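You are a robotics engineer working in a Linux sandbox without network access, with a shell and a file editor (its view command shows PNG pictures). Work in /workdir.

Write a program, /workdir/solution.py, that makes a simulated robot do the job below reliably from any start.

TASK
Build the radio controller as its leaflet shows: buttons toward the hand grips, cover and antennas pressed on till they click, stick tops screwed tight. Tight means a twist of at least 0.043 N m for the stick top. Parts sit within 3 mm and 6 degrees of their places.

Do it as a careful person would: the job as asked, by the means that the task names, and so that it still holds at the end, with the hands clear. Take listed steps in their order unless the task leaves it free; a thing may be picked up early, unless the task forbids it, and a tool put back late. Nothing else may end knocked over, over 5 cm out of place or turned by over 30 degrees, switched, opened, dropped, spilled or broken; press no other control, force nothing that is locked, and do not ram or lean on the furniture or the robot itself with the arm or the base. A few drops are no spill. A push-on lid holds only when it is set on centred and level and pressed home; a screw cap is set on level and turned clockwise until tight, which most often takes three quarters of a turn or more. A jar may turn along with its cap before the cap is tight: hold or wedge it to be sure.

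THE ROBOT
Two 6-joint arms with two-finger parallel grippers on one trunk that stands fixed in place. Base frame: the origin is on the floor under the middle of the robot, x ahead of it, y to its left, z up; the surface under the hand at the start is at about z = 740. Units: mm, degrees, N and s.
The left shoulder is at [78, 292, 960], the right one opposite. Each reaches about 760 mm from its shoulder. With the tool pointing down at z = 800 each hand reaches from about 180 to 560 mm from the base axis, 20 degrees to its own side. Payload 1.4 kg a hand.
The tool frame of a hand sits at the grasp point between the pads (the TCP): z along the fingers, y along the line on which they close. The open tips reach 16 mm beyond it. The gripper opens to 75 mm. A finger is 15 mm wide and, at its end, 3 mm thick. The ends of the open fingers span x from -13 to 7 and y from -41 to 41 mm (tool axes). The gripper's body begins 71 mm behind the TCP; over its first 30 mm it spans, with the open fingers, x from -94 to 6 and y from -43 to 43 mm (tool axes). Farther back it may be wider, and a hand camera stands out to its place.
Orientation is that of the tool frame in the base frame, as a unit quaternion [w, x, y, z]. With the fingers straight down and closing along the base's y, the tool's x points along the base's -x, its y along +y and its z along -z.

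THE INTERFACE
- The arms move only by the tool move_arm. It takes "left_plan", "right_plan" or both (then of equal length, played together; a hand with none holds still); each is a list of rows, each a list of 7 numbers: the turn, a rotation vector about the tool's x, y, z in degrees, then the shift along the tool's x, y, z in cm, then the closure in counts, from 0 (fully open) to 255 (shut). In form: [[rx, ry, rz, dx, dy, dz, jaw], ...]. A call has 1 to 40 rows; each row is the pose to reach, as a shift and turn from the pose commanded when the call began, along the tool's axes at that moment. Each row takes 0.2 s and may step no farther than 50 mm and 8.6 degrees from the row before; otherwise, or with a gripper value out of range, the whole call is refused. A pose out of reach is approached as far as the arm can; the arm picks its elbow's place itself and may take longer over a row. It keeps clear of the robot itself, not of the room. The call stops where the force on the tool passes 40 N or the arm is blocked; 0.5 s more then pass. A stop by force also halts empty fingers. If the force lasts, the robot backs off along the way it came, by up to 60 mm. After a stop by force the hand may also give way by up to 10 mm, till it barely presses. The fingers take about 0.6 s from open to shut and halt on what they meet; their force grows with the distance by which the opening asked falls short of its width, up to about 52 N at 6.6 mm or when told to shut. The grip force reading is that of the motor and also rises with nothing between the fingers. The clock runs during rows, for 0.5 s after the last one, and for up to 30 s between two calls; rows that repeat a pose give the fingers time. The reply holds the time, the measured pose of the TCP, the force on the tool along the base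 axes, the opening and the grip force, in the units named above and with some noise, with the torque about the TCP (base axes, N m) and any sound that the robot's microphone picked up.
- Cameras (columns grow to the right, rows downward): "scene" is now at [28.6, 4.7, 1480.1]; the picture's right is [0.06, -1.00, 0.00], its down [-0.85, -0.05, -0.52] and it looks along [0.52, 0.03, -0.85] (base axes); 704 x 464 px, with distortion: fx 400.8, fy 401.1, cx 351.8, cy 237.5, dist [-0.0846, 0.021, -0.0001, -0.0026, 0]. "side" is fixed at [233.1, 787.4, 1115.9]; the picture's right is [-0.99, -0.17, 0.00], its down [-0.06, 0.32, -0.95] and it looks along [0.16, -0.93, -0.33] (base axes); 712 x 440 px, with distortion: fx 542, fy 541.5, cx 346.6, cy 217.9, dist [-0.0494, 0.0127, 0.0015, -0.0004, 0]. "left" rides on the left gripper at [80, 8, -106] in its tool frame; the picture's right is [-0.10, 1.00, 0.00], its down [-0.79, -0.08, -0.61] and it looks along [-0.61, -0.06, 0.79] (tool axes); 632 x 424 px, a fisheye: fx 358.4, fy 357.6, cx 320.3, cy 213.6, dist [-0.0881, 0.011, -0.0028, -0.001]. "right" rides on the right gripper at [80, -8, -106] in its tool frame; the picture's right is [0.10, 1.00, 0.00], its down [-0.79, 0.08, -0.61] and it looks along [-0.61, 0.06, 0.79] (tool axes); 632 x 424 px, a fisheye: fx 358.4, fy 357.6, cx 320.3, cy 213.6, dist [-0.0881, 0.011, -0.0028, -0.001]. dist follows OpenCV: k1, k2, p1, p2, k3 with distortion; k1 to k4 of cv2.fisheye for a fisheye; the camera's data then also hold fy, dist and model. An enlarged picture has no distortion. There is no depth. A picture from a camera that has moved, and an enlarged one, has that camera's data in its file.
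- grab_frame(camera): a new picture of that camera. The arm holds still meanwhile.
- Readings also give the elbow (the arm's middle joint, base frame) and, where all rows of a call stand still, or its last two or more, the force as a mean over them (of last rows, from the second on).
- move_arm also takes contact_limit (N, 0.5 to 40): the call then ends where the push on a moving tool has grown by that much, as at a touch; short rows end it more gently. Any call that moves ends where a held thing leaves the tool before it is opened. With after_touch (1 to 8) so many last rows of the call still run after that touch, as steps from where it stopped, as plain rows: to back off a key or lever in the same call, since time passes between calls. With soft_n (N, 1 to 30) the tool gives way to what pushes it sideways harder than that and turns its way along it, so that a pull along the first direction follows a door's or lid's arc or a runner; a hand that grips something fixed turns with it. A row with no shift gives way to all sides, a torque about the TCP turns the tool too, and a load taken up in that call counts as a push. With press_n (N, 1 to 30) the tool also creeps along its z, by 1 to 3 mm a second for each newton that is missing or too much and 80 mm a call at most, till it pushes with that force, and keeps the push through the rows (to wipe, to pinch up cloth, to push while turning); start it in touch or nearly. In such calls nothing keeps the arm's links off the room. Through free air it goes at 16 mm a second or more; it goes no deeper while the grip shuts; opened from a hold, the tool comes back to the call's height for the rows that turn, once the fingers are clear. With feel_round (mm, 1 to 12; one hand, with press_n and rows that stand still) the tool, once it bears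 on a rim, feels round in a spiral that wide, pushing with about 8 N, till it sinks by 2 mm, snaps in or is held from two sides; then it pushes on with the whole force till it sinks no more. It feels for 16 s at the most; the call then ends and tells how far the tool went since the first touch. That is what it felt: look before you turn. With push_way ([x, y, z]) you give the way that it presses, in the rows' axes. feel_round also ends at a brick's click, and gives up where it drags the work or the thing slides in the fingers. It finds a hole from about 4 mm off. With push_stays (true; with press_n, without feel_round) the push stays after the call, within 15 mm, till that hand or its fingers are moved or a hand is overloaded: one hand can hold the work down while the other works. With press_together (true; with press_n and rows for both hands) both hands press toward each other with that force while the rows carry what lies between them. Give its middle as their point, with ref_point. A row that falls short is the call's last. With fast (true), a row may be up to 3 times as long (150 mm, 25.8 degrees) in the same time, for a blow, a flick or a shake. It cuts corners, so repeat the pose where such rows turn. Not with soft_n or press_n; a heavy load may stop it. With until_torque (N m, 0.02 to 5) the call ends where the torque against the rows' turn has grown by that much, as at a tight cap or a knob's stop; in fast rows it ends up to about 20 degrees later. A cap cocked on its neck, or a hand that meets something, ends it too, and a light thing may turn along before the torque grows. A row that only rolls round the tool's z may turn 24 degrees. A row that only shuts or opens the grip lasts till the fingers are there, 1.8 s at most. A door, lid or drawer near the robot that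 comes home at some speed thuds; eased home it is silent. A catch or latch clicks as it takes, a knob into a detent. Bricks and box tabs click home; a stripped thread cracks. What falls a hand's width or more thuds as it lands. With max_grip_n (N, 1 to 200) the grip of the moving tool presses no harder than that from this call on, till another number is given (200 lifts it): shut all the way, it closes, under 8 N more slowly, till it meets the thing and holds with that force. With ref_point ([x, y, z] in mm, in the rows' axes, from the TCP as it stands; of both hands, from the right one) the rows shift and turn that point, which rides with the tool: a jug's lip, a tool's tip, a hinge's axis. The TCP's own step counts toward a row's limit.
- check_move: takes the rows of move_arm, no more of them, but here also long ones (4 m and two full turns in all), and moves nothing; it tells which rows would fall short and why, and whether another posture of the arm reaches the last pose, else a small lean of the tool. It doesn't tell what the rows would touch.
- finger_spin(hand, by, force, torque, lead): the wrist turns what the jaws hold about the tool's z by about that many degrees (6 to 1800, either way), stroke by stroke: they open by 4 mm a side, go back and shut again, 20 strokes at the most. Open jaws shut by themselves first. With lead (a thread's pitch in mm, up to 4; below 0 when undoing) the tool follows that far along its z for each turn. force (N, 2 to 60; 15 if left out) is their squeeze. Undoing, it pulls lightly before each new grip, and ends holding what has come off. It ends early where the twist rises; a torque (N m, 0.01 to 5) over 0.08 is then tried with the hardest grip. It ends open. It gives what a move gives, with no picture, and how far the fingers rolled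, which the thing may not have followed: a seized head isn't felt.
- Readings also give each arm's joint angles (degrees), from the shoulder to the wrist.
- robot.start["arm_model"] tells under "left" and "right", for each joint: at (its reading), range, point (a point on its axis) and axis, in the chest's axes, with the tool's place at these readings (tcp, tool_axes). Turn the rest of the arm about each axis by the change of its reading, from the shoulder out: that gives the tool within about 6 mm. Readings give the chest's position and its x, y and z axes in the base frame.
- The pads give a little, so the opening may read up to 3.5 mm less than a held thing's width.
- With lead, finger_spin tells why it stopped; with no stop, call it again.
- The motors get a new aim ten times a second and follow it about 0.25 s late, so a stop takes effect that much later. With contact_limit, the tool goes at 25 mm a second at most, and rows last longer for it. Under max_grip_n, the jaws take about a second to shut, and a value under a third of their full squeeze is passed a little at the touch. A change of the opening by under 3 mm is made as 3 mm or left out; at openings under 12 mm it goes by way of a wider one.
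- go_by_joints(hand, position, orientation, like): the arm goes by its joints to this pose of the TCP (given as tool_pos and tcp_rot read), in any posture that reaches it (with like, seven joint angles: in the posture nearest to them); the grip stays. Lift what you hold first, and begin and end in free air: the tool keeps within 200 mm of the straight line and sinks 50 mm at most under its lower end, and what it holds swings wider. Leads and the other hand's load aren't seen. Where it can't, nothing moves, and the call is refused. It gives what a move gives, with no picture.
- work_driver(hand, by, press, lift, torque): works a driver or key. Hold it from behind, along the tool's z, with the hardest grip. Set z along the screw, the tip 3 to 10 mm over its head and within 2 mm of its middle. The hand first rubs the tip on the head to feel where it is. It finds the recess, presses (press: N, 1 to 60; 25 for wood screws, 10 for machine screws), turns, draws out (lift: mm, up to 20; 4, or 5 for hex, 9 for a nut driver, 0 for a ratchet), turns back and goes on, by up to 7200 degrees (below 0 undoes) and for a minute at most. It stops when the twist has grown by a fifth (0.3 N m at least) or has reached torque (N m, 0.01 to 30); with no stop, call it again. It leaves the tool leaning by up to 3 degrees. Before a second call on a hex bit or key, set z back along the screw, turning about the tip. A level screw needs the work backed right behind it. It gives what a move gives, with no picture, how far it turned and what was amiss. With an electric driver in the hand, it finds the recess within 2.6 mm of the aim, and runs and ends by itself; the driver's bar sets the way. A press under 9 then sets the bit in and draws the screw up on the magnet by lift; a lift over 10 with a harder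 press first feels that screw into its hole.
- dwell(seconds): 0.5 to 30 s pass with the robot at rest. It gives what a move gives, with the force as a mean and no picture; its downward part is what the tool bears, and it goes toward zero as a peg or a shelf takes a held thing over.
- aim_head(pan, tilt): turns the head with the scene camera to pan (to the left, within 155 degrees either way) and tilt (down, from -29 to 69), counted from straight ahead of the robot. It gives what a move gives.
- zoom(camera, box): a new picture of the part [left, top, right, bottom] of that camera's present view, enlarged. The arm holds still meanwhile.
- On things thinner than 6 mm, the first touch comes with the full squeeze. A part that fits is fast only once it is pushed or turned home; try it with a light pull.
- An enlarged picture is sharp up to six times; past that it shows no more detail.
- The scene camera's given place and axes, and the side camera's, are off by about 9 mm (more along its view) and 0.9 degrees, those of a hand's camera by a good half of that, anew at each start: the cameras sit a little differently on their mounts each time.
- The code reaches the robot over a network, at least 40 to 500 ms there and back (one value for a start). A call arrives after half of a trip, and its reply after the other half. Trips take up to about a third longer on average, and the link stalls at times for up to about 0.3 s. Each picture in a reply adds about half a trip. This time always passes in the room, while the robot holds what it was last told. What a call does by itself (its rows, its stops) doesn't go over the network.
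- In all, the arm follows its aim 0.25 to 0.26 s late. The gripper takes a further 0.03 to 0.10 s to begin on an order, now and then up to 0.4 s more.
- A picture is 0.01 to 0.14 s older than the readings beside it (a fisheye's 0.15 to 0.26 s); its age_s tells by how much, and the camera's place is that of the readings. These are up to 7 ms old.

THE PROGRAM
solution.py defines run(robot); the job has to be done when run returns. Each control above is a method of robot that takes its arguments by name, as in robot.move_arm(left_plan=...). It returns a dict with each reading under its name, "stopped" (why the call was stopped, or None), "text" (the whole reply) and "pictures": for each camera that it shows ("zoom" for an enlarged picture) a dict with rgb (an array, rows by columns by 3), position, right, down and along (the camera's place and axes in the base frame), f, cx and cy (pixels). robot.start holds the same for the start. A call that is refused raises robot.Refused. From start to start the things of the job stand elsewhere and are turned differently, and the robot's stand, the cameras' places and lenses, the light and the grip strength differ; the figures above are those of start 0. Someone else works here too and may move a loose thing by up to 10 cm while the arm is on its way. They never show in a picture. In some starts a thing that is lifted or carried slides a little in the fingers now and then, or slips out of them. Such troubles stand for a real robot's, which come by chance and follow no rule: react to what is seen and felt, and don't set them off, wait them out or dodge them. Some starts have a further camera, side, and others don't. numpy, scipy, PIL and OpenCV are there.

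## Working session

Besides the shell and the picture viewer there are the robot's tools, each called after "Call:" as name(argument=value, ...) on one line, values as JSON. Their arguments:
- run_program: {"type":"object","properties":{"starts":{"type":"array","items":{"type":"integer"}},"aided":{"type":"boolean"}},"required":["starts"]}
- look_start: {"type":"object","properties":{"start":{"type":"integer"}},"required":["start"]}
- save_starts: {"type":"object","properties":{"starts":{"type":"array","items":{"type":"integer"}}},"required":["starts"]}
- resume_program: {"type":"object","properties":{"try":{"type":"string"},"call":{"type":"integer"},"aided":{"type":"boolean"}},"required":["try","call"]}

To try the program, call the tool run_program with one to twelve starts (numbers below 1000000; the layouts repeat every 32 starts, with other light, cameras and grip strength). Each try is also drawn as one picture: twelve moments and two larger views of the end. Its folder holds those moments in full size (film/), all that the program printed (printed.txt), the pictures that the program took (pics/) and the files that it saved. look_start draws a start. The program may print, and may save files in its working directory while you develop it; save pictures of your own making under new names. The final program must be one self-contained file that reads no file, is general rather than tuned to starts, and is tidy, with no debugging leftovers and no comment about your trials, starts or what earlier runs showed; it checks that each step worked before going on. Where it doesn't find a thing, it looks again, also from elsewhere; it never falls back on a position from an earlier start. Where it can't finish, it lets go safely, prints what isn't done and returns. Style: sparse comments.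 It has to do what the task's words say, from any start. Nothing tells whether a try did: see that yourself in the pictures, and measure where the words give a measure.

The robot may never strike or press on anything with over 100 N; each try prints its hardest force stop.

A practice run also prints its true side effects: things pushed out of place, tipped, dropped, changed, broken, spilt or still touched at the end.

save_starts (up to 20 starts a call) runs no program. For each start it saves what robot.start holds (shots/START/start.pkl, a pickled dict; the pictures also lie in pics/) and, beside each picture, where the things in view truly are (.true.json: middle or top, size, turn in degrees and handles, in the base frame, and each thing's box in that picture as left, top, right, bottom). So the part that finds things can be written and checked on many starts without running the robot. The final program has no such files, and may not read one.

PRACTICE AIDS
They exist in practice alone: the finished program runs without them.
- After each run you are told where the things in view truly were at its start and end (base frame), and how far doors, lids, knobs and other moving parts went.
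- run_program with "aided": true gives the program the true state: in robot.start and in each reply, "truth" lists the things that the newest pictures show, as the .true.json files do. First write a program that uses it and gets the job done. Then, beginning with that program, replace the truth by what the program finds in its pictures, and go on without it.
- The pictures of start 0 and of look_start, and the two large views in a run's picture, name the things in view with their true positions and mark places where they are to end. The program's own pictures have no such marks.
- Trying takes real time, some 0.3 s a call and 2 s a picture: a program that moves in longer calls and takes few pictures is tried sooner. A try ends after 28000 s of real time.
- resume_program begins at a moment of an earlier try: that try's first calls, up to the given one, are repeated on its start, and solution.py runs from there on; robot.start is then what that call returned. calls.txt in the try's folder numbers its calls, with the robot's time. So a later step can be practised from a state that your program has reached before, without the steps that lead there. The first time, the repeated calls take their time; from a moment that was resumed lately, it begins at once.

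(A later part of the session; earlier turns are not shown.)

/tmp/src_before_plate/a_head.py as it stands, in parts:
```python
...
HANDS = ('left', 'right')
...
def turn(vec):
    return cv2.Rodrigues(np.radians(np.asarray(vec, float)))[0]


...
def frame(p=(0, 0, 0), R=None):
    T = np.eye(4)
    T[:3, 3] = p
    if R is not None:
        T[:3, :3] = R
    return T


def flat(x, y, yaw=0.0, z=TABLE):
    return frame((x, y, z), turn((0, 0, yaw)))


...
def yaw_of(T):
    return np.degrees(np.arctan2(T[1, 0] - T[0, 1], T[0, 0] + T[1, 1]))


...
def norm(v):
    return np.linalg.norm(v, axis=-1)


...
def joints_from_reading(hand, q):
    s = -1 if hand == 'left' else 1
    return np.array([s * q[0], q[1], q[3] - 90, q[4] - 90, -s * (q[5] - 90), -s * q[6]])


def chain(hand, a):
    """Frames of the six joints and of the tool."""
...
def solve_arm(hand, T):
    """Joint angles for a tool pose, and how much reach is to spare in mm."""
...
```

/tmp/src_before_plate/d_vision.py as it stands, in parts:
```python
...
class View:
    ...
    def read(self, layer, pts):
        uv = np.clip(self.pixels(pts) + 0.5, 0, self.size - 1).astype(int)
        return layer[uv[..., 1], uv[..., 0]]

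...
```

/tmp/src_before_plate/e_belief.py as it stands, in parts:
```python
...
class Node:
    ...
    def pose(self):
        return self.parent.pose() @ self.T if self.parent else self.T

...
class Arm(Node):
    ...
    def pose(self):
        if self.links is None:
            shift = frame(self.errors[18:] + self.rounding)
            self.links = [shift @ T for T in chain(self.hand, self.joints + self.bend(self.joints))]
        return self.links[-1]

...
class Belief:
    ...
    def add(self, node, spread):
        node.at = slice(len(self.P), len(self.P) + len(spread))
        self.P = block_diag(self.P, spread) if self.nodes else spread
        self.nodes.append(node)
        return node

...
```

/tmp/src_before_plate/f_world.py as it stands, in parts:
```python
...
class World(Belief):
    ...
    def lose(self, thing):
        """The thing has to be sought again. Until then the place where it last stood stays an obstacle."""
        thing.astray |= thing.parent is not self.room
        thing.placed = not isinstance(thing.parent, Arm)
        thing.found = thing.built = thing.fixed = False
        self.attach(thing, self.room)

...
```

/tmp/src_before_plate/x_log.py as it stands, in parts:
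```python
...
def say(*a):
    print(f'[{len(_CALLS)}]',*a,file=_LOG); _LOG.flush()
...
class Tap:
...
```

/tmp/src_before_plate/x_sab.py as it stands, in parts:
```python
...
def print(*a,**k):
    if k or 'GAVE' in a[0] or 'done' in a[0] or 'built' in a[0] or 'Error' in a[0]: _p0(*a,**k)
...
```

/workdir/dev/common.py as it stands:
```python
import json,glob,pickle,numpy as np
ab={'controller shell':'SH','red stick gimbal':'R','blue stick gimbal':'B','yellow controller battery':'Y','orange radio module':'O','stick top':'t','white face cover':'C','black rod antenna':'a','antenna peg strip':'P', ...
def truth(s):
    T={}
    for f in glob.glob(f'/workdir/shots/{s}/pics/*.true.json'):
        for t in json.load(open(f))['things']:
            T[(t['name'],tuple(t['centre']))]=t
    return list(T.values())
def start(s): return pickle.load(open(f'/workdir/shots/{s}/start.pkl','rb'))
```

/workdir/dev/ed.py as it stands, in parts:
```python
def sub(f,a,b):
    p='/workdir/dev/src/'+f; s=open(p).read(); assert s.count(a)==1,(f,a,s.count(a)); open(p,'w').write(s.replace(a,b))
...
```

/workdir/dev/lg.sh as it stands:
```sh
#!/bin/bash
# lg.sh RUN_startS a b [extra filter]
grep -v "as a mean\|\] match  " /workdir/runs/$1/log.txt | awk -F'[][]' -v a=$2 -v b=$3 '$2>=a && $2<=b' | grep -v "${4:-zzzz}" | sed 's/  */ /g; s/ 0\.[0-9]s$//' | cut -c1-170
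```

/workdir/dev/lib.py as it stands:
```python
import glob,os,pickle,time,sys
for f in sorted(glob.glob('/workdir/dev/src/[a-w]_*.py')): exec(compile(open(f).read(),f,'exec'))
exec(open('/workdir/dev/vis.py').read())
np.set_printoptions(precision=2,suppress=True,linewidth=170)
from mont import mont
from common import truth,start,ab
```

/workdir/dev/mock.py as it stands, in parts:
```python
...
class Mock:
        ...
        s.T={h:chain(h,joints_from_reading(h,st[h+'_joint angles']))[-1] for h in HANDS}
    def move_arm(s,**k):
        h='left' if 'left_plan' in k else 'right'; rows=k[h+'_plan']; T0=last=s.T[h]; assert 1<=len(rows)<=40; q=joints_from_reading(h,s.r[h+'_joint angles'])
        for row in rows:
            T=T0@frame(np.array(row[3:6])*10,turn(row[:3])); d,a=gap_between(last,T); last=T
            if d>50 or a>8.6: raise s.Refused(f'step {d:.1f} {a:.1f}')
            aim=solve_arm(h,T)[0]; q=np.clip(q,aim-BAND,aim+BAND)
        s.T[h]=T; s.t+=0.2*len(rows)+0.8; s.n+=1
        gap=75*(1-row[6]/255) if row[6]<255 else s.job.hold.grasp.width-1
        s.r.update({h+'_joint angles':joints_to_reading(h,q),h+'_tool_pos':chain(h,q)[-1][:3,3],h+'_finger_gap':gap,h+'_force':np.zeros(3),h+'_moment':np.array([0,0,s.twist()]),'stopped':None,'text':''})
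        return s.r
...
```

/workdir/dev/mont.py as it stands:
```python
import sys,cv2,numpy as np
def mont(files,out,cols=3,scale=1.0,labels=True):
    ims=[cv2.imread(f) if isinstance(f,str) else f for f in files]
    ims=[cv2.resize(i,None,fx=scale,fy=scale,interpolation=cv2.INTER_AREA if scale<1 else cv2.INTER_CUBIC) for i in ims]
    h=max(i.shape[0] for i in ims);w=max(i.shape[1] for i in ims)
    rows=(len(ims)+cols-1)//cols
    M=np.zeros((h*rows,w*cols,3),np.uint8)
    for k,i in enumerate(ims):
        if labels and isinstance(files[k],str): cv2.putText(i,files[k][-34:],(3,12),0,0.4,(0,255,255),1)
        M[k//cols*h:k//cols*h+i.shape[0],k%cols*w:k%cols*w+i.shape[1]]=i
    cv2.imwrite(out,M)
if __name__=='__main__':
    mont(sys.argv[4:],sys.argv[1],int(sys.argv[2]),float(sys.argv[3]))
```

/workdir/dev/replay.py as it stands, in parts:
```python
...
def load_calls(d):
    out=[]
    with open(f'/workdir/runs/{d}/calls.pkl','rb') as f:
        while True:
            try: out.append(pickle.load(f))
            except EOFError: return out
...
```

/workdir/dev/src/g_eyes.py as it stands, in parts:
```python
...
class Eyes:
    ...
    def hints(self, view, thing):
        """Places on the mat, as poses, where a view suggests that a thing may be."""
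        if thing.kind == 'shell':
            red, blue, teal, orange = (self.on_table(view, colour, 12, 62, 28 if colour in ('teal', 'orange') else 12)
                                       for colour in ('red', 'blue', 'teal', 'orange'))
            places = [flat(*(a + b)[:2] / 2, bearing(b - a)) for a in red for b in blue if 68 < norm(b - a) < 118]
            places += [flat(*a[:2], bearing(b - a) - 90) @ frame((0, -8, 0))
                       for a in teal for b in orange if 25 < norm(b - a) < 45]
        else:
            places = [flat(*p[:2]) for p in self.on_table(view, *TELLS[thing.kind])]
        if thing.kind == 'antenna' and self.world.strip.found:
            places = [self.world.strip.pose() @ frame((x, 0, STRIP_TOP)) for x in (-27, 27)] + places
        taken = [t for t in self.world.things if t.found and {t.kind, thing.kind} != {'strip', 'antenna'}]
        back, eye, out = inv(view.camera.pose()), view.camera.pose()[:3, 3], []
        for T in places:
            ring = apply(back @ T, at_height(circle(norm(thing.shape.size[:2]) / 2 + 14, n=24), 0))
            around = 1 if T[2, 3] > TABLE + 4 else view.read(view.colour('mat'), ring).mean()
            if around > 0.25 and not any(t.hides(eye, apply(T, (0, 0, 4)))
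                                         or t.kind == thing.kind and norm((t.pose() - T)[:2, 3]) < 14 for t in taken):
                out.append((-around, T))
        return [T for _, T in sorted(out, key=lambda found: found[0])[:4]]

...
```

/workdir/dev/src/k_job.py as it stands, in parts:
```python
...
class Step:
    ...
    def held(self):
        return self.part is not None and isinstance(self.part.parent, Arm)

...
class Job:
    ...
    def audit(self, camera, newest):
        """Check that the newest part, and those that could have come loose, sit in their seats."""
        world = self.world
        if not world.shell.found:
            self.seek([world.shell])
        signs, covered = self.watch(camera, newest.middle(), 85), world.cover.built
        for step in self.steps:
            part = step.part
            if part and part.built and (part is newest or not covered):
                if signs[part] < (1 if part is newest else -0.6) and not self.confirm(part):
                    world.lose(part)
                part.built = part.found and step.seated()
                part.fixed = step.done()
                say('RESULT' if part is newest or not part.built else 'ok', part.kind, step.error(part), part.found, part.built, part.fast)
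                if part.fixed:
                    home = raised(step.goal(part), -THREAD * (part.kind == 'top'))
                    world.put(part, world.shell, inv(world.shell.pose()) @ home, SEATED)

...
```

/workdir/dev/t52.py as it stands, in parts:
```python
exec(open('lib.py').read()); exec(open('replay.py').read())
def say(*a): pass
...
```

```bash
cd /workdir/dev; cat fakeworld.py; cat > t55.py <<'EOF'
exec(open('lib.py').read()); exec(open('replay.py').read())
import collections,re
cnt=collections.Counter()
for d in sorted(glob.glob('/workdir/runs/024_*'))[:12]:
    for n,a,r in load_calls(os.path.basename(d)):
        if n=='move_arm' and not isinstance(r,str):
            for t in r['text'].split('\n'):
                if not t.startswith(('left_','right_','chest','t:','head')): cnt[re.sub(r'-?\d+\.?\d*','#',t)]+=1
for k,v in cnt.most_common(): print(v,k[:300])
EOF
python t55.py
```

```text
KIND={'SH':'shell','R':'red','B':'blue','Y':'battery','O':'module','t':'top','C':'cover','a':'antenna','P':'strip','L':'leaflet'}
def true_poses(s):
    out=[]; seen=[]
    for q in [s%32]+[x for x in (32,33,34,35,39,40,52,59,61,64,1000,1001,5002) if x%32==s%32]:
        for t in truth(q):
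            if t['name'] not in ab: continue
            k=KIND[ab[t['name']]]
            if any(k==k2 and norm(np.subtract(c,t['centre']))<5 for k2,c in seen): continue
            seen.append((k,t['centre']))
            out.append((k,flat(*t['centre'][:2],t['yaw'])@frame({'shell':(0,3,0),'leaflet':(0,-95,0),'antenna':(0,0,8)}.get(k,(0,0,0)))))
    return out
def fake_world(s):
    w=World(start(s%32))
    for k,T in true_poses(s): w.stand([t for t in w.all(k)+[w.leaflet] if not t.found][0],T,1,1)
    nut=[t for q in [s%32]+[x for x in (39,40,52,59,61) if x%32==s%32] for t in truth(q) if t['name']=='brass thumb nut']
    nut=nut or [dict(yaw=-45,centre=[250,460,746])]
    yaw=nut[0]['yaw']; R=turn((0,0,yaw)); n=min(nut,key=lambda t:np.dot(t['centre'],R[:,1]))
    w.table=frame(np.r_[n['centre'][:2],TABLE],R); P=apply(inv(w.table),TABLE_SPOTS)
    w.lay_mat((P[...,0]>105)&(P[...,0]<float(os.environ.get("WALL",748)))&(P[...,1]>-325)&(P[...,1]<400),np.float32(TABLE_SPOTS[...,0]>120))
    return w
2913 left joints allow a turn about the tool's z of: [#, #]
1687 right joints allow a turn about the tool's z of: [#, #]
36 heard: snap
```

```bash
cd /workdir/dev; cat src/x_run.py src/x_sab.py | cut -c1-200; cat > /tmp/e.py <<'EOF'
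exec(open('ed.py').read())
sub('g_eyes.py',"""        taken = [t for t in self.world.things if t.found and {t.kind, thing.kind} != {'strip', 'antenna'}]
""","""        taken = [t for t in self.world.things
                 if t.found and t.parent is not thing and {t.kind, thing.kind} != {'strip', 'antenna'}]
""")
sub('k_job.py',"(part is newest or not covered):","(part is newest or not covered or part.kind == 'module'):")
EOF
python /tmp/e.py
cat > src/x_lose.py <<'EOF'

_run=run
_adv=Job.advance; _seen=set(); _rng=np.random.default_rng(1)
def _advance(self,step):
    w=self.world
    if not hasattr(self,'_spare'): self._spare=norm(w.shell.pose()[:2,3]-(400,117))<14 and abs(yaw_of(w.shell.pose()))>170
    if not self._spare and step.title not in _seen and not step.held():
        _seen.add(step.title); say('SAB lose shell',step.title,w.shell.pose()[:3,3],yaw_of(w.shell.pose()))
        a=_rng.uniform(0,7); r=_rng.uniform(10,40); w.shell.T=w.shell.T@flat(r*np.cos(a),r*np.sin(a),_rng.uniform(-25,25),0); w.lose(w.shell)
    return _adv(self,step)
Job.advance=_advance
def run(robot): _run(Tap(robot))
EOF
./mk.sh src/x_log.py src/x_lose.py
```

```text
_run=run
def run(robot):
    try: _run(Tap(robot))
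    except Exception: say(traceback.format_exc()); print(traceback.format_exc().splitlines()[-1])


import random
_JOB=[]; _i0=Job.__init__
def _i1(s,r): _i0(s,r); _JOB.append(s)
Job.__init__=_i1
class Saboteur:
    KINDS=('red','blue','battery','module','cover','top','antenna')
    def __init__(s,r): s._r=r; s.start=r.start; s.Refused=r.Refused; s.t=0; s.due=None; s.done=collections.Counter(); s.rng=random.Random(str(r.start['left_force'])+str(r.start['right_moment'])+'a')
    def __getattr__(s,n): return getattr(s._r,n)
    def move_arm(s,**k):
        h='left' if 'left_plan' in k else 'right'; rows=k[h+'_plan']; j=_JOB[0]; part=j.world.held(h)
        if part and rows[0][6]==255 and not s.done[part] and part.kind in s.KINDS:
            if s.due is None: s.due=s.t+s.rng.uniform(1.0,6.5)
            n=max(0,int((s.due-s.t)/0.2))
            if n<len(rows):
                s.done[part]+=1; s.due=None; jaw=int(255*(1-(j.world.arms[h].gap+6)/75))
                new=rows[:n]+[list(rows[min(i,len(rows)-1)][:6])+[jaw] for i in range(n,n+3)]
                s._r.move_arm(**{h+'_plan':new}); r=dict(s._r.move_arm(**{h+'_plan':[[0,0,0,0,0,0,255]]*2})); s.t=r['t']
                r['stopped']='SABOTAGE '+part.kind; return r
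        else: s.due=None
        r=s._r.move_arm(**k); s.t=r['t']; return r
def _screw(s,step):
    globals()['THREAD']=0.0; step.part.fast=True
Job.screw=_screw
_a0=Job.assemble
def _a1(s):
    while s.todo():
        try: _a0(s)
        except Stuck as e:
            say('GAVE UP',s.step.title,e); print('GAVE UP',s.step.title,e); s.retire(); st=s.todo()[0]; s.steps.remove(st)
            p=min([t for t in s.world.all(st.kind) if not t.built],key=lambda t:(t.found,not t.astray)); p.kind='junk'; p.built=True
            if not p.found: s.world.things.remove(p)
Job.assemble=_a1
_p0=print
def print(*a,**k):
    if k or 'GAVE' in a[0] or 'done' in a[0] or 'built' in a[0] or 'Error' in a[0]: _p0(*a,**k)
_run=run
def run(robot):
    try: _run(Tap(Saboteur(robot)) if type(robot).__name__!='Replay' else Tap(robot))
    except Exception: say(traceback.format_exc()); print('Error',traceback.format_exc().splitlines()[-1])
2327 ../solution.py
```

Call:
run_program(starts=[217,25,11,31,3,22], aided=true)

```text
start 217: the program ran to its end; ended at 1166 s after 593 calls; force stops 0; side effects: none; picture: runs/026_start217/film.png
truly, at the start (base frame, mm): controller shell middle [400.0, 120.0, 752.0], turned 179.0 degrees; red stick gimbal middle [280.0, 205.0, 762.0], turned -114.0 degrees; blue stick gimbal middle [260.0, 318.0, 762.0], turned 69.0 degrees; yellow controller battery middle [483.0, -186.0, 750.0], turned 12.0 degrees; orange radio module middle [431.0, -79.0, 753.0], turned -4.0 degrees; stick top middle [497.0, 15.0, 749.0], turned 111.0 degrees; stick top middle [479.0, -102.0, 749.0], turned 159.0 degrees; white face cover middle [301.0, -17.0, 747.0], turned -40.0 degrees; black rod antenna middle [580.0, 85.0, 790.0], turned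 -66.0 degrees; black rod antenna middle [602.0, 36.0, 790.0], turned -66.0 degrees; radio controller leaflet middle [638.0, 244.0, 873.0], turned -41.0 degrees; brass thumb nut middle [197.0, 494.0, 746.0], turned -45.0 degrees; antenna peg strip middle [591.0, 60.0, 748.0], turned -66.0 degrees; brass thumb nut middle [243.0, 540.0, 746.0], turned -45.0 degrees; red dust cap middle [296.0, 593.0, 747.0], turned -45.0 degrees
truly, at the end (base frame, mm): controller shell middle [399.0, 119.0, 752.0], turned 179.0 degrees; red stick gimbal middle [444.0, 116.0, 767.0], turned -91.0 degrees; blue stick gimbal middle [353.0, 117.0, 767.0], turned -2.0 degrees; yellow controller battery middle [399.0, 116.0, 755.0], turned -1.0 degrees; orange radio module middle [398.0, 74.0, 758.0], turned -1.0 degrees; stick top middle [444.0, 116.0, 790.0], turned -39.0 degrees; stick top middle [353.0, 117.0, 790.0], turned -36.0 degrees; white face cover middle [399.0, 116.0, 763.0], turned 179.0 degrees; black rod antenna middle [452.0, 73.0, 798.0], turned -18.0 degrees; black rod antenna middle [344.0, 74.0, 798.0], turned -80.0 degrees; antenna peg strip middle [591.0, 61.0, 748.0], turned -67.0 degrees; brass thumb nut middle [243.0, 540.0, 746.0], turned -45.0 degrees; red dust cap middle [296.0, 593.0, 747.0], turned -45.0 degrees; radio controller leaflet middle [638.0, 244.0, 873.0], turned -41.0 degrees; grey pack lid middle [257.0, 730.0, 748.0], turned -45.0 degrees
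antenna by the blue stick: the left arm falls short of its goal
antenna by the blue stick: the left arm is held back by something
antenna by the blue stick: right arm: out of reach
The controller is built.

start 25: the program ran to its end; ended at 1028 s after 584 calls; force stops 0; side effects: none; picture: runs/026_start25/film.png
truly, at the start (base frame, mm): controller shell middle [400.0, 120.0, 752.0], turned 179.0 degrees; red stick gimbal middle [280.0, 205.0, 762.0], turned -114.0 degrees; blue stick gimbal middle [260.0, 318.0, 762.0], turned 69.0 degrees; yellow controller battery middle [483.0, -186.0, 750.0], turned 12.0 degrees; orange radio module middle [431.0, -79.0, 753.0], turned -4.0 degrees; stick top middle [497.0, 15.0, 749.0], turned 111.0 degrees; stick top middle [479.0, -102.0, 749.0], turned 159.0 degrees; white face cover middle [301.0, -17.0, 747.0], turned -40.0 degrees; black rod antenna middle [580.0, 85.0, 790.0], turned -66.0 degrees; black rod antenna middle [602.0, 36.0, 790.0], turned -66.0 degrees; radio controller leaflet middle [638.0, 244.0, 873.0], turned -41.0 degrees; antenna peg strip middle [591.0, 60.0, 748.0], turned -66.0 degrees; brass thumb nut middle [197.0, 494.0, 746.0], turned -45.0 degrees; brass thumb nut middle [243.0, 540.0, 746.0], turned -45.0 degrees
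truly, at the end (base frame, mm): controller shell middle [400.0, 122.0, 752.0], turned 177.0 degrees; red stick gimbal middle [446.0, 117.0, 767.0], turned 176.0 degrees; blue stick gimbal middle [354.0, 122.0, 767.0], turned 85.0 degrees; orange radio module middle [397.0, 76.0, 758.0], turned -3.0 degrees; stick top middle [446.0, 117.0, 790.0], turned 168.0 degrees; stick top middle [354.0, 122.0, 790.0], turned 35.0 degrees; white face cover middle [400.0, 119.0, 763.0], turned 177.0 degrees; black rod antenna middle [451.0, 73.0, 798.0], turned -21.0 degrees; black rod antenna middle [344.0, 80.0, 798.0], turned -66.0 degrees; brass thumb nut middle [197.0, 494.0, 746.0], turned -45.0 degrees; brass thumb nut middle [243.0, 540.0, 746.0], turned -45.0 degrees; red dust cap middle [296.0, 593.0, 747.0], turned -45.0 degrees; orange cell grid middle [115.0, 589.0, 744.0], turned -45.0 degrees; radio controller leaflet middle [638.0, 244.0, 873.0], turned -41.0 degrees; blue contact board middle [193.0, 667.0, 744.0], turned -45.0 degrees
blue gimbal: things have been moved
The controller is built.

start 11: the program ran to its end; ended at 967 s after 577 calls; force stops 0; side effects: none; picture: runs/026_start11/film.png
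truly, at the start (base frame, mm): controller shell middle [427.0, 155.0, 752.0], turned -43.0 degrees; red stick gimbal middle [311.0, 334.0, 762.0], turned 44.0 degrees; blue stick gimbal middle [258.0, 157.0, 762.0], turned 30.0 degrees; yellow controller battery middle [512.0, 64.0, 750.0], turned 123.0 degrees; orange radio module middle [483.0, 238.0, 753.0], turned 139.0 degrees; stick top middle [593.0, -28.0, 749.0], turned 37.0 degrees; stick top middle [403.0, -61.0, 749.0], turned 64.0 degrees; white face cover middle [327.0, 47.0, 747.0], turned -52.0 degrees; black rod antenna middle [606.0, 55.0, 790.0], turned -39.0 degrees; black rod antenna middle [648.0, 21.0, 790.0], turned -39.0 degrees; radio controller leaflet middle [595.0, 387.0, 873.0], turned -35.0 degrees; brass thumb nut middle [232.0, 529.0, 746.0], turned -45.0 degrees; antenna peg strip middle [627.0, 38.0, 748.0], turned -39.0 degrees; brass thumb nut middle [278.0, 575.0, 746.0], turned -45.0 degrees
truly, at the end (base frame, mm): controller shell middle [427.0, 156.0, 752.0], turned -43.0 degrees; red stick gimbal middle [395.0, 189.0, 767.0], turned 46.0 degrees; blue stick gimbal middle [462.0, 126.0, 767.0], turned -44.0 degrees; yellow controller battery middle [429.0, 158.0, 755.0], turned 137.0 degrees; orange radio module middle [458.0, 189.0, 758.0], turned 137.0 degrees; stick top middle [462.0, 126.0, 790.0], turned 51.0 degrees; stick top middle [395.0, 189.0, 790.0], turned 47.0 degrees; white face cover middle [429.0, 158.0, 763.0], turned -43.0 degrees; black rod antenna middle [419.0, 226.0, 798.0], turned -70.0 degrees; black rod antenna middle [498.0, 152.0, 798.0], turned -54.0 degrees; brass thumb nut middle [232.0, 529.0, 746.0], turned -45.0 degrees; brass thumb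 nut middle [278.0, 575.0, 746.0], turned -45.0 degrees; radio controller leaflet middle [595.0, 387.0, 873.0], turned -35.0 degrees; red dust cap middle [331.0, 628.0, 747.0], turned -45.0 degrees; orange cell grid middle [150.0, 624.0, 744.0], turned -45.0 degrees; blue contact board middle [228.0, 702.0, 744.0], turned -45.0 degrees
The controller is built.

start 31: the program ran to its end; ended at 872 s after 533 calls; force stops 0; side effects: none; picture: runs/026_start31/film.png
truly, at the start (base frame, mm): controller shell middle [471.0, -177.0, 752.0], turned 98.0 degrees; red stick gimbal middle [300.0, -49.0, 762.0], turned 8.0 degrees; blue stick gimbal middle [447.0, 36.0, 762.0], turned -70.0 degrees; yellow controller battery middle [295.0, -336.0, 750.0], turned -42.0 degrees; orange radio module middle [235.0, -236.0, 753.0], turned 105.0 degrees; stick top middle [238.0, -57.0, 749.0], turned 84.0 degrees; stick top middle [427.0, -455.0, 749.0], turned 142.0 degrees; white face cover middle [324.0, -209.0, 747.0], turned 91.0 degrees; black rod antenna middle [444.0, -326.0, 790.0], turned -121.0 degrees; black rod antenna middle [417.0, -372.0, 790.0], turned -121.0 degrees; antenna peg strip middle [430.0, -349.0, 748.0], turned -121.0 degrees; radio controller leaflet middle [688.0, -89.0, 873.0], turned -94.0 degrees; brass thumb nut middle [538.0, 260.0, 746.0], turned -90.0 degrees
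truly, at the end (base frame, mm): controller shell middle [471.0, -177.0, 752.0], turned 97.0 degrees; red stick gimbal middle [474.0, -223.0, 767.0], turned 96.0 degrees; blue stick gimbal middle [462.0, -131.0, 767.0], turned -84.0 degrees; orange radio module middle [425.0, -182.0, 758.0], turned -83.0 degrees; stick top middle [462.0, -131.0, 790.0], turned 7.0 degrees; stick top middle [474.0, -223.0, 790.0], turned 50.0 degrees; white face cover middle [468.0, -177.0, 763.0], turned 97.0 degrees; black rod antenna middle [432.0, -236.0, 798.0], turned 179.0 degrees; black rod antenna middle [418.0, -129.0, 798.0], turned -46.0 degrees; antenna peg strip middle [430.0, -349.0, 748.0], turned -121.0 degrees; brass thumb nut middle [538.0, 260.0, 746.0], turned -90.0 degrees; orange cell grid middle [548.0, 385.0, 744.0], turned -90.0 degrees; brass thumb nut middle [603.0, 260.0, 746.0], turned -90.0 degrees
top of the red stick: the top of the red stick is not home yet
The controller is built.

start 3: the program ran to its end; ended at 996 s after 623 calls; force stops 0; side effects: none; picture: runs/026_start3/film.png
truly, at the start (base frame, mm): controller shell middle [312.0, 99.0, 752.0], turned 83.0 degrees; red stick gimbal middle [243.0, 298.0, 762.0], turned -163.0 degrees; blue stick gimbal middle [419.0, 216.0, 762.0], turned 36.0 degrees; yellow controller battery middle [561.0, -88.0, 750.0], turned -100.0 degrees; orange radio module middle [386.0, -73.0, 753.0], turned -152.0 degrees; stick top middle [481.0, -71.0, 749.0], turned -149.0 degrees; stick top middle [510.0, 138.0, 749.0], turned 44.0 degrees; white face cover middle [470.0, -184.0, 747.0], turned -52.0 degrees; black rod antenna middle [468.0, 14.0, 790.0], turned -42.0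 degrees; black rod antenna middle [508.0, -23.0, 790.0], turned -42.0 degrees; radio controller leaflet middle [641.0, 248.0, 873.0], turned -44.0 degrees; antenna peg strip middle [488.0, -5.0, 748.0], turned -42.0 degrees; brass thumb nut middle [196.0, 494.0, 746.0], turned -45.0 degrees; brass thumb nut middle [242.0, 540.0, 746.0], turned -45.0 degrees; red dust cap middle [295.0, 593.0, 747.0], turned -45.0 degrees
truly, at the end (base frame, mm): controller shell middle [312.0, 99.0, 752.0], turned 83.0 degrees; red stick gimbal middle [304.0, 54.0, 767.0], turned -98.0 degrees; blue stick gimbal middle [315.0, 145.0, 767.0], turned 172.0 degrees; yellow controller battery middle [310.0, 99.0, 755.0], turned -97.0 degrees; orange radio module middle [267.0, 105.0, 758.0], turned -97.0 degrees; stick top middle [304.0, 54.0, 790.0], turned -30.0 degrees; stick top middle [315.0, 145.0, 790.0], turned 27.0 degrees; white face cover middle [309.0, 99.0, 763.0], turned 83.0 degrees; black rod antenna middle [260.0, 51.0, 798.0], turned -178.0 degrees; black rod antenna middle [274.0, 158.0, 798.0], turned -117.0 degrees; brass thumb nut middle [196.0, 494.0, 746.0], turned -45.0 degrees; brass thumb nut middle [242.0, 540.0, 746.0], turned -45.0 degrees; red dust cap middle [295.0, 593.0, 747.0], turned -45.0 degrees; radio controller leaflet middle [641.0, 248.0, 873.0], turned -44.0 degrees; antenna peg strip middle [488.0, -5.0, 748.0], turned -42.0 degrees; blue contact board middle [193.0, 667.0, 744.0], turned -45.0 degrees
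battery: things have been moved
The controller is built.

start 22: the program ran to its end; ended at 982 s after 624 calls; force stops 0; side effects: none; picture: runs/026_start22/film.png
truly, at the start (base frame, mm): controller shell middle [400.0, 154.0, 752.0], turned -41.0 degrees; red stick gimbal middle [239.0, 221.0, 762.0], turned 152.0 degrees; blue stick gimbal middle [542.0, 81.0, 762.0], turned 54.0 degrees; yellow controller battery middle [521.0, -86.0, 750.0], turned -50.0 degrees; orange radio module middle [623.0, -36.0, 753.0], turned -46.0 degrees; stick top middle [469.0, -26.0, 749.0], turned 52.0 degrees; stick top middle [635.0, 10.0, 749.0], turned 175.0 degrees; white face cover middle [282.0, 69.0, 747.0], turned 113.0 degrees; black rod antenna middle [501.0, 28.0, 790.0], turned -47.0 degrees; black rod antenna middle [538.0, -12.0, 790.0], turned -47.0 degrees; antenna peg strip middle [520.0, 8.0, 748.0], turned -47.0 degrees; radio controller leaflet middle [621.0, 258.0, 873.0], turned -38.0 degrees
truly, at the end (base frame, mm): controller shell middle [400.0, 154.0, 752.0], turned -41.0 degrees; red stick gimbal middle [367.0, 187.0, 767.0], turned 138.0 degrees; blue stick gimbal middle [436.0, 126.0, 767.0], turned 138.0 degrees; yellow controller battery middle [402.0, 157.0, 755.0], turned -41.0 degrees; orange radio module middle [430.0, 189.0, 758.0], turned -41.0 degrees; stick top middle [367.0, 187.0, 790.0], turned 97.0 degrees; stick top middle [436.0, 126.0, 790.0], turned 174.0 degrees; white face cover middle [402.0, 157.0, 763.0], turned -41.0 degrees; black rod antenna middle [471.0, 153.0, 798.0], turned 163.0 degrees; black rod antenna middle [389.0, 225.0, 798.0], turned -106.0 degrees; brass thumb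 nut middle [161.0, 529.0, 746.0], turned -45.0 degrees; brass thumb nut middle [207.0, 575.0, 746.0], turned -45.0 degrees; red dust cap middle [260.0, 628.0, 747.0], turned -45.0 degrees; radio controller leaflet middle [621.0, 258.0, 873.0], turned -38.0 degrees; orange cell grid middle [80.0, 624.0, 744.0], turned -45.0 degrees; antenna peg strip middle [520.0, 8.0, 748.0], turned -47.0 degrees
red gimbal: things have been moved
The controller is built.
```

```bash
cd /workdir/dev; grep -n TROUBLE ../runs/026_start217/log.txt; n=$(grep -m1 TROUBLE ../runs/026_start217/log.txt | sed 's/\[\([0-9]*\)\].*/\1/'); ./lg.sh 026_start217 $((n-20)) $((n+60)) "track \(cover\|top\|module\|red\|blue\)"; cat > t56.py <<'EOF'
# t56.py RUN a b: commanded (dead reckoned) against measured joints
exec(open('lib.py').read()); exec(open('replay.py').read())
C=load_calls(sys.argv[1]); a,b=map(int,sys.argv[2:4]); st=C[0][2]
T={h:chain(h,joints_from_reading(h,st[h+'_joint angles']))[-1] for h in HANDS}
for k,(n,arg,r) in enumerate(C):
    if n!='move_arm' or isinstance(r,str): continue
    h='left' if 'left_plan' in arg else 'right'; rows=arg[h+'_plan']; Ts=[T[h]@frame(np.array(w[3:6])*10,turn(w[:3])) for w in rows]; T[h]=Ts[-1]
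    q=joints_from_reading(h,r[h+'_joint angles']); aim,sp=solve_arm(h,T[h])
    if a<=k<=b: print(k,h[0],len(rows),r['t'],'q',q.round(1),'miss',(q-aim).round(1),'dp',(r[h+'_tool_pos']-T[h][:3,3]).round(0),'spare %.1f'%min(solve_arm(h,P)[1] for P in Ts),r[h+'_force'],r['stopped'] or '',[t for t in r['text'].split('\n') if 'reach' in t] or '')
    if r['stopped'] or 'out of reach' in r['text']: T[h]=chain(h,q)[-1]
EOF
python t56.py 026_start217 $((n-20)) $((n+45))
```

```text
703:[542] TROUBLE the left arm falls short of its goal
712:[553] TROUBLE the left arm is held back by something
768:[589] TROUBLE right arm: out of reach
[522] track shell e0.78 c1.00 seen0.15 [398.79 118.03 740.03] yaw 178.3 lean 0.0
[522] track antenna e0.83 c0.93 seen0.49 [451.83 72.65 762.53] yaw 0.4 lean 0.2
[522] seen [ 0.36 -0.81 6.64 -0.04 -0.21 -0. ]
[524] track shell e0.86 c1.00 seen0.16 [398.87 118.17 740.03] yaw 178.3 lean 0.0
[524] track antenna e0.85 c0.93 seen0.49 [450.75 73.58 774.58] yaw 0.3 lean 0.2
[524] hover 10 [-0.86 -0.07 18.69 -0.11 -0.23 0. ]
[526] track shell e0.85 c1.00 seen0.16 [398.91 118.19 740.03] yaw 178.3 lean 0.0
[526] track antenna e0.86 c0.93 seen0.49 [453.57 73.4 772.26] yaw 0.4 lean 0.6
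[526] hover 4 [ 1.94 -0.24 16.37 -0.2 -0.61 -0. ]
[527] in [-0. 0.18 6.85 -0.13 -0.2 -0. ] [-0.6 -0.4 0. ]
[528] in [-0.22 -2.04 3.65 0.05 0.25 -0. ] [-3.2 2.9 0.2]
[529] track shell e0.80 c1.00 seen0.14 [398.64 117.45 740.03] yaw 178.2 lean 0.0
[529] track antenna e0.79 c0.94 seen0.49 [452.33 72.61 759.44] yaw 0.5 lean 0.2
[529] seen [ 1.13 -0.21 3.52 0.07 0.11 -0. ]
[531] press 8 [-4. 2.6 9.7] [-0.65 0.02 0.35 0.28 0.18 -0. ]
[532] NOTE move_arm ['heard: snap']
[532] press 16 [-2.1 1.1 19.4] [-1.95 1.71 -1.07 0.71 0.39 -0. ]
[537] track shell e0.76 c1.00 seen0.20 [398.99 118.72 740.03] yaw 178.2 lean 0.0
[537] track antenna e0.83 c0.97 seen0.92 [451.46 74.41 755.34] yaw 0.5 lean 0.3
[537] ok module [ 0.18 0.28 -0.08 -0.02 0.15 0.01] True True False
[537] RESULT antenna [ 0.23 -0.12 -0.54 0.26 0.08 0. ] True True True
[538] scan scene missing [] leaflet 1.07
[538] plan antenna 3.2 1.3s
[538] PLAN take antenna left 36 13.5 0 0 0 1.1 False
[538] route left to [597.2 38.95 871.65] n11 top 887
[542] TROUBLE the left arm falls short of its goal
[546] track antenna e0.89 c0.84 seen1.00 [602.09 36.08 748. ] yaw -30.0 lean 0.0
[546] scan scene missing [] leaflet 1.07
[546] plan antenna 3.8 3.4s
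[546] PLAN take antenna left 36 13.5 0 0 0 1.7 False
[546] route left to [587.25 41.31 871.65] n7 top 887
[549] scan left missing [] leaflet 1.07
[550] track antenna e0.90 c0.95 seen1.00 [605.3 32.62 747.98] yaw 0.0 lean 0.0
[552] track antenna e0.92 c0.98 seen0.92 [606.45 31.5 747.98] yaw 0.0 lean 0.0
[553] TROUBLE the left arm is held back by something
[556] scan scene missing [] leaflet 1.07
[556] plan antenna 4.1 2.9s
[556] PLAN take antenna right 36 13.5 0 0 0 2.0 False
[556] route left to [272.5 356.94 970. ] n28 top 970
[559] route right to [588.13 20.45 871.62] n22 top 970
[563] scan right missing [] leaflet 1.07
[564] track antenna e0.89 c0.96 seen0.91 [604.3 35. 747.97] yaw 30.0 lean 0.0
[566] track antenna e0.88 c0.97 seen0.92 [604.12 35.72 747.97] yaw 30.0 lean 0.0
[568] track antenna e0.88 c0.88 seen0.75 [603.5 35.72 747.97] yaw 30.0 lean 0.0
[568] before grip [-4.98 -0.14 -2.66 0.03 -0.26 -0.08]
[569] before grip [ 0.57 -1.16 1.45 0.04 0.07 0.06]
[572] track antenna e0.85 c0.91 seen0.48 [600. 34.07 764.57] yaw 30.0 lean 1.3
[572] held [ 0.65 0.02 1.25 -0.01 1.75 -0.08] 11.7 0
[572] plan antenna 2.1 1.0s
[572] PLAN leave antenna True 2.109164729515509 2.109164729515509 [343.28 78.01 755.97]
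[572] route right to [338.27 76.67 826.03] n21 top 849
[575] track shell e0.89 c1.00 seen0.75 [399.22 118.33 740.04] yaw 177.7 lean 0.0
[575] track antenna e0.79 c0.92 seen0.60 [451.55 73.27 755.9 ] yaw 0.1 lean 0.0
[575] track antenna e0.77 c0.91 seen0.48 [341.37 75.6 783.35] yaw 15.5 lean 0.4
[577] track shell e0.89 c1.00 seen0.69 [399.73 118.08 740.04] yaw 177.7 lean 0.0
[577] track antenna e0.82 c0.90 seen0.53 [452.08 72.98 755.89] yaw 0.0 lean 0.0
[577] track antenna e0.73 c0.96 seen0.46 [342.6 76.37 773.44] yaw 15.5 lean 0.3
[577] hover 10 [-1.89 -0.47 17.59 -0.24 -0.16 -0. ]
[579] track shell e0.88 c1.00 seen0.67 [399.99 118.05 740.04] yaw 177.7 lean 0.0
[579] track antenna e0.82 c0.95 seen0.49 [452.31 72.93 755.91] yaw 0.0 lean 0.0
[579] track antenna e0.73 c0.96 seen0.48 [342.46 77.11 768.28] yaw 15.6 lean 0.2
[579] hover 4 [-1.91 0.37 12.36 0.12 0.19 0. ]
[580] in [ 0.83 0.29 6.88 0.25 -0.09 0. ] [0.1 0.6 2.2]
[581] in [ 0.05 1.71 4.84 0.32 -0.18 -0. ] [ 0.4 -0.1 1.8]
[582] track shell e0.86 c1.00 seen0.63 [399.75 118.32 740.04] yaw 177.7 lean 0.0
[582] track antenna e0.66 c0.96 seen0.48 [344.24 77.3 759.5 ] yaw 15.5 lean 0.1
[582] track antenna e0.81 c0.82 seen0.37 [451.75 72.99 755.93] yaw -0.0 lean 0.0
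[582] seen [ 0.38 -0.2 3.55 0.04 -0.17 -0. ]
[584] press 8 [-0.8 -0.6 9.3] [ 0.03 0.55 0.82 0.03 0.12 -0. ]
[585] NOTE move_arm ["right hand out of reach, approached as far as the arm can: row 4 (row 4: the arm would meet the robot's body; short by 10.0 mm and 2.0 degrees)", 'h
[585] press 16 [-1.7 -3.1 15.7] [-0.64 -0.03 -1.78 -0.26 0.21 0. ]
[589] NOTE move_arm ["right hand out of reach, approached as far as the arm can: row 1 (row 1: the arm would meet the robot's body; short by 16.0 mm and 3.0 degrees)"]
[589] TROUBLE right arm: out of reach
[591] route right to [ 276.66 -261.8 970. ] n30 top 970
[591] REFUSED move_arm row 1 steps farther than a row can; nothing moved
[591] route right to [ 276.66 -261.8 970. ] n30 top 970
[591] REFUSED move_arm row 1 steps farther than a row can; nothing moved
523 l 2 1055.3 q [-31.3  37.8   4.8 -62.   13.8  29.5] miss [-0.3  0.2  1.  -0.6  0.3  0.3] dp [-4.  0. -6.] spare 120.9 [1.5, -1.4, -1.0]  
525 l 1 1057.3 q [-31.2  38.3   4.6 -62.6  13.8  29.5] miss [-0.3 -0.7  0.3  0.2  0.3  0.4] dp [-2. -1.  3.] spare 122.2 [-2.4, 0.6, 1.1]  
527 l 4 1059.8 q [-31.3  39.4   5.2 -63.9  13.8  29.6] miss [-0.3 -0.6 -0.   0.2  0.4  0. ] dp [ 0. -1.  5.] spare 123.8 [-0.6, -0.4, 0.0]  
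528 l 3 1061.3 q [-31.5  40.2   4.6 -63.6  13.8  29.7] miss [-0.2 -0.1  0.2  0.6 -0.  -0.1] dp [-3.  0. -0.] spare 122.7 [-3.2, 2.9, 0.2]  
530 l 2 1063.4 q [-31.5  40.3   5.  -64.4  13.8  29.7] miss [ 0.  -0.6 -0.3  0.5 -0.  -0.1] dp [ 1. -0.  5.] spare 124.1 [0.2, -0.5, 2.9]  
531 l 4 1065.3 q [-31.6  40.4   5.  -64.1  14.   29.6] miss [-0.3 -3.1 -1.7 -1.9  1.1  0. ] dp [ 26. -15.  31.] spare 126.1 [-4.0, 2.6, 9.7]  
532 l 4 1067.0 q [-31.6  40.5   5.  -63.8  14.3  29.6] miss [-0.2 -6.  -3.5 -3.9  1.8  0.1] dp [ 54. -29.  55.] spare 130.6 [-2.1, 1.1, 19.4]  
533 l 5 1068.9 q [-31.6  40.5   5.1 -64.5  14.2  29.9] miss [-0.2 -0.   0.4 -0.7 -0.   0.4] dp [ 0. -1. -1.] spare 123.3 [-1.7, 1.0, -0.1]  
534 l 5 1070.8 q [-31.5  40.4   5.2 -64.7  14.2  29.9] miss [-0.1 -0.1  0.4 -0.2  0.1  0.1] dp [-1.  1. -1.] spare 123.4 [-1.6, 0.7, -0.5]  
535 l 2 1072.3 q [-31.5  40.4   5.2 -64.7  14.2  29.9] miss [-0.1 -0.1  0.4 -0.2  0.1  0.1] dp [-1.  0. -1.] spare 123.6 [-0.3, 1.0, 0.0]  
536 l 11 1075.4 q [-31.3  33.3  -2.  -50.6  14.1  29.7] miss [ 0.   0.2  0.6 -0.3 -0.  -0.1] dp [-2.  1. -4.] spare 103.0 [0.5, -0.1, -1.2]  
539 l 8 1080.8 q [-24.1  66.7 -57.  -39.3  -4.6  -3.7] miss [-0.1 -1.5  3.9 -1.3  0.1  0.1] dp [-7.  1. -6.] spare 4.0 [8.4, -3.7, 0.0]  
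540 l 1 1081.9 q [-24.1  67.5 -57.5 -39.3  -4.6  -3.7] miss [-0.1 -0.7  3.4 -1.3  0.1  0.1] dp [ -6.   1. -10.] spare 4.6 [8.0, -3.1, -0.3]  
541 l 1 1083.0 q [-24.1  67.5 -57.  -39.4  -4.6  -3.7] miss [-0.1 -0.7  3.9 -1.4  0.1  0.1] dp [ -7.   2. -13.] spare 4.6 [7.3, -3.6, 0.1]  
542 l 1 1084.1 q [-24.1  67.5 -57.  -39.4  -4.6  -3.7] miss [-0.1 -0.7  3.9 -1.4  0.1  0.1] dp [ -7.   2. -13.] spare 4.6 [6.6, -4.2, 0.6]  
543 l 5 1086.0 q [-24.2  67.9 -58.1 -38.9  -4.6  -3.7] miss [-0.2 -0.2  1.1 -0.3  0.1  0. ] dp [-3. -1. -4.] spare 4.8 [7.3, -3.6, 0.6]  
544 l 2 1087.3 q [-24.2  67.4 -62.7 -35.7  -4.5  -3.7] miss [-0.1 -0.9  1.1 -0.8  0.2  0. ] dp [ 1. -1.  5.] spare 3.0 [5.5, -2.6, 0.7]  
547 l 7 1094.4 q [-27.5  66.9 -59.6 -35.1  14.8  23.8] miss [ 0.3 -1.   1.5 -0.5 -0.3 -0.4] dp [-1.  3.  2.] spare 3.8 [-2.4, 1.7, -1.4]  
548 l 1 1095.5 q [-27.5  67.1 -59.9 -35.   14.8  23.8] miss [ 0.3 -0.8  1.2 -0.4 -0.3 -0.4] dp [-0.  3.  1.] spare 4.5 [-1.2, 1.3, -0.7]  
551 l 2 1098.0 q [-27.9  70.1 -62.9 -35.1  15.2  23.9] miss [ 0.2  0.9 -2.2  2.  -0.3 -0.3] dp [-1.  2.  1.] spare 4.6 [1.3, -0.9, 0.4]  
553 l 8 1101.2 q [-28.1  80.6 -67.2 -40.6  15.4  24.1] miss [ 0.1  2.4 -3.6  3.  -0.2 -0.2] dp [-4.  3. -8.] spare 3.0 [4.7, -2.9, -0.8]  
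554 l 5 1103.3 q [-28.1  82.8 -71.2 -38.2  15.4  24. ] miss [-0.  -0.7  2.7 -0.8 -0.  -0.1] dp [-4.  3. -8.] spare 0.1 [2.9, -1.2, -2.7]  
555 l 7 1105.8 q [-27.8  70.8 -57.6 -40.9  15.4  24. ] miss [ 0.1 -1.9  3.2 -2.   0.1  0.2] dp [1. 1. 4.] spare 1.0 [-4.1, 2.1, -0.8]  
557 l 18 1113.9 q [ 13.4   3.3  16.4 -12.7  -1.2   2.6] miss [-0.6  0.2  1.9 -0.6  0.3  0.7] dp [-5. -3. -7.] spare 4.1 [0.3, 0.4, -0.8]  
558 l 1 1115.0 q [ 13.4   3.2  15.8 -12.7  -1.2   2.6] miss [-0.6  0.1  1.3 -0.6  0.3  0.7] dp [-3. -3. -5.] spare 153.6 [-0.6, -1.0, -2.4]  
559 l 1 1116.1 q [ 13.4   3.2  15.8 -12.7  -1.2   2.6] miss [-0.6  0.1  1.3 -0.6  0.3  0.7] dp [-3. -3. -5.] spare 153.6 [-0.9, -0.9, -1.1]  
560 r 15 1120.0 q [ 30.3  66.7 -60.3 -42.1   2.2  -3.7] miss [-0.2 -0.1 -0.7  0.3  0.   0.2] dp [ 2. -2.  4.] spare 5.4 [7.2, 4.3, 0.7]  
561 r 1 1121.1 q [ 30.3  66.8 -59.6 -42.4   2.2  -3.7] miss [-0.2  0.   0.  -0.   0.   0.2] dp [ 1. -2. -0.] spare 5.4 [2.4, 1.3, 0.5]  
562 r 1 1122.2 q [ 30.3  66.8 -59.6 -42.4   2.2  -3.7] miss [-0.2  0.   0.  -0.   0.   0.2] dp [ 1. -2. -0.] spare 5.4 [1.7, 0.6, 0.2]  
565 r 4 1125.2 q [ 31.   67.8 -58.1 -45.    1.9  -3.9] miss [-0.2 -1.   1.  -0.5 -0.   0.2] dp [ 1. -2.  5.] spare 5.5 [0.6, 0.7, 0.7]  
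567 r 8 1128.3 q [ 31.1  76.9 -61.8 -50.6   2.   -3.9] miss [-0.1 -0.2 -0.8  1.  -0.3  0. ] dp [ 2. -2.  6.] spare 4.6 [-3.2, -2.2, 1.2]  
569 r 1 1130.1 q [ 30.9  76.6 -60.  -51.8   2.1  -3.9] miss [-0.2  0.6 -0.8  0.4 -0.1  0.3] dp [ 1. -2. -3.] spare 5.7 [-1.3, -0.9, 0.4]  
570 r 2 1131.6 q [ 30.9  76.5 -59.8 -51.9   2.2  -3.9] miss [-0.2  0.5 -0.6  0.3 -0.   0.3] dp [ 1. -2. -3.] spare 5.7 [1.4, 1.7, 0.0]  
571 r 5 1133.5 q [ 31.   73.9 -58.6 -50.2   2.1  -3.9] miss [-0.1 -0.2  1.7 -1.5 -0.1  0.2] dp [-0. -1. -6.] spare 4.4 [2.6, 1.6, -1.2]  
573 r 17 1139.5 q [ 57.2  34.3   9.  -69.  -19.3 -39.8] miss [-0.3 -0.6  0.2 -0.1  0.4  0.5] dp [ 2. -1.  3.] spare 5.6 [0.2, 0.3, 0.6]  
574 r 1 1140.6 q [ 57.2  34.3   9.  -69.  -19.3 -39.9] miss [-0.3 -0.6  0.2 -0.1  0.4  0.4] dp [ 1. -1.  3.] spare 135.6 [0.3, 0.7, 0.8]  
576 r 2 1142.9 q [ 57.   35.5   9.7 -71.1 -19.3 -39.8] miss [ 0.1 -0.4  0.3 -0.2 -0.4 -0.1] dp [ 0. -0.  2.] spare 137.1 [0.8, 0.9, 1.4]  
578 r 1 1145.0 q [ 56.8  36.3   9.7 -71.7 -18.7 -39.8] miss [ 0.1 -0.5  0.8  0.1  0.  -0.1] dp [-3. -3.  0.] spare 135.9 [-0.9, -0.4, 0.1]  
580 r 3 1147.4 q [ 56.7  37.2   9.9 -73.  -18.8 -39.6] miss [ 0.1 -0.6  0.1  0.   0.2 -0.1] dp [-0.  2.  4.] spare 136.6 [0.1, 0.6, 2.2]  
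581 r 3 1148.9 q [ 56.9  37.5  10.  -73.4 -18.9 -39.7] miss [-0.1 -0.3 -0.2 -0.1  0.3  0.2] dp [2. 2. 4.] spare 138.5 [0.4, -0.1, 1.8]  
583 r 2 1151.1 q [ 56.9  38.    9.8 -73.5 -19.  -39.8] miss [-0.1 -0.6 -0.1  0.5 -0.3  0.2] dp [ 2. -0.  6.] spare 138.6 [-1.1, -1.7, 2.5]  
584 r 4 1152.8 q [ 56.9  38.2   9.6 -73.2 -18.9 -39.8] miss [-0.1 -3.  -1.9 -2.4 -1.1  0.1] dp [21. 24. 34.] spare 140.3 [-0.8, -0.6, 9.3]  
585 r 4 1154.5 q [ 57.   38.5   9.7 -73.3 -19.1 -39.8] miss [ 0.  -5.7 -3.4 -5.1 -2.5  0.2] dp [41. 50. 60.] spare 145.3 [-1.7, -3.1, 15.7]  ["right hand out of reach, approached as far as the arm can: row 4 (row 4: the arm would meet the robot's body; short by 10.0 mm and 2.0 degrees)"]
586 r 5 1156.4 q [ 57.   38.5   9.7 -73.3 -19.1 -39.8] miss [-0.  0.  0. -0.  0.  0.] dp [ 0. -0. -0.] spare 138.4 [-2.3, -2.3, 16.0]  
587 r 5 1158.3 q [ 57.   38.5   9.7 -73.3 -19.1 -39.8] miss [-0.  0.  0. -0.  0.  0.] dp [ 0. -0. -0.] spare 138.4 [-1.5, -1.8, 15.5]  
```

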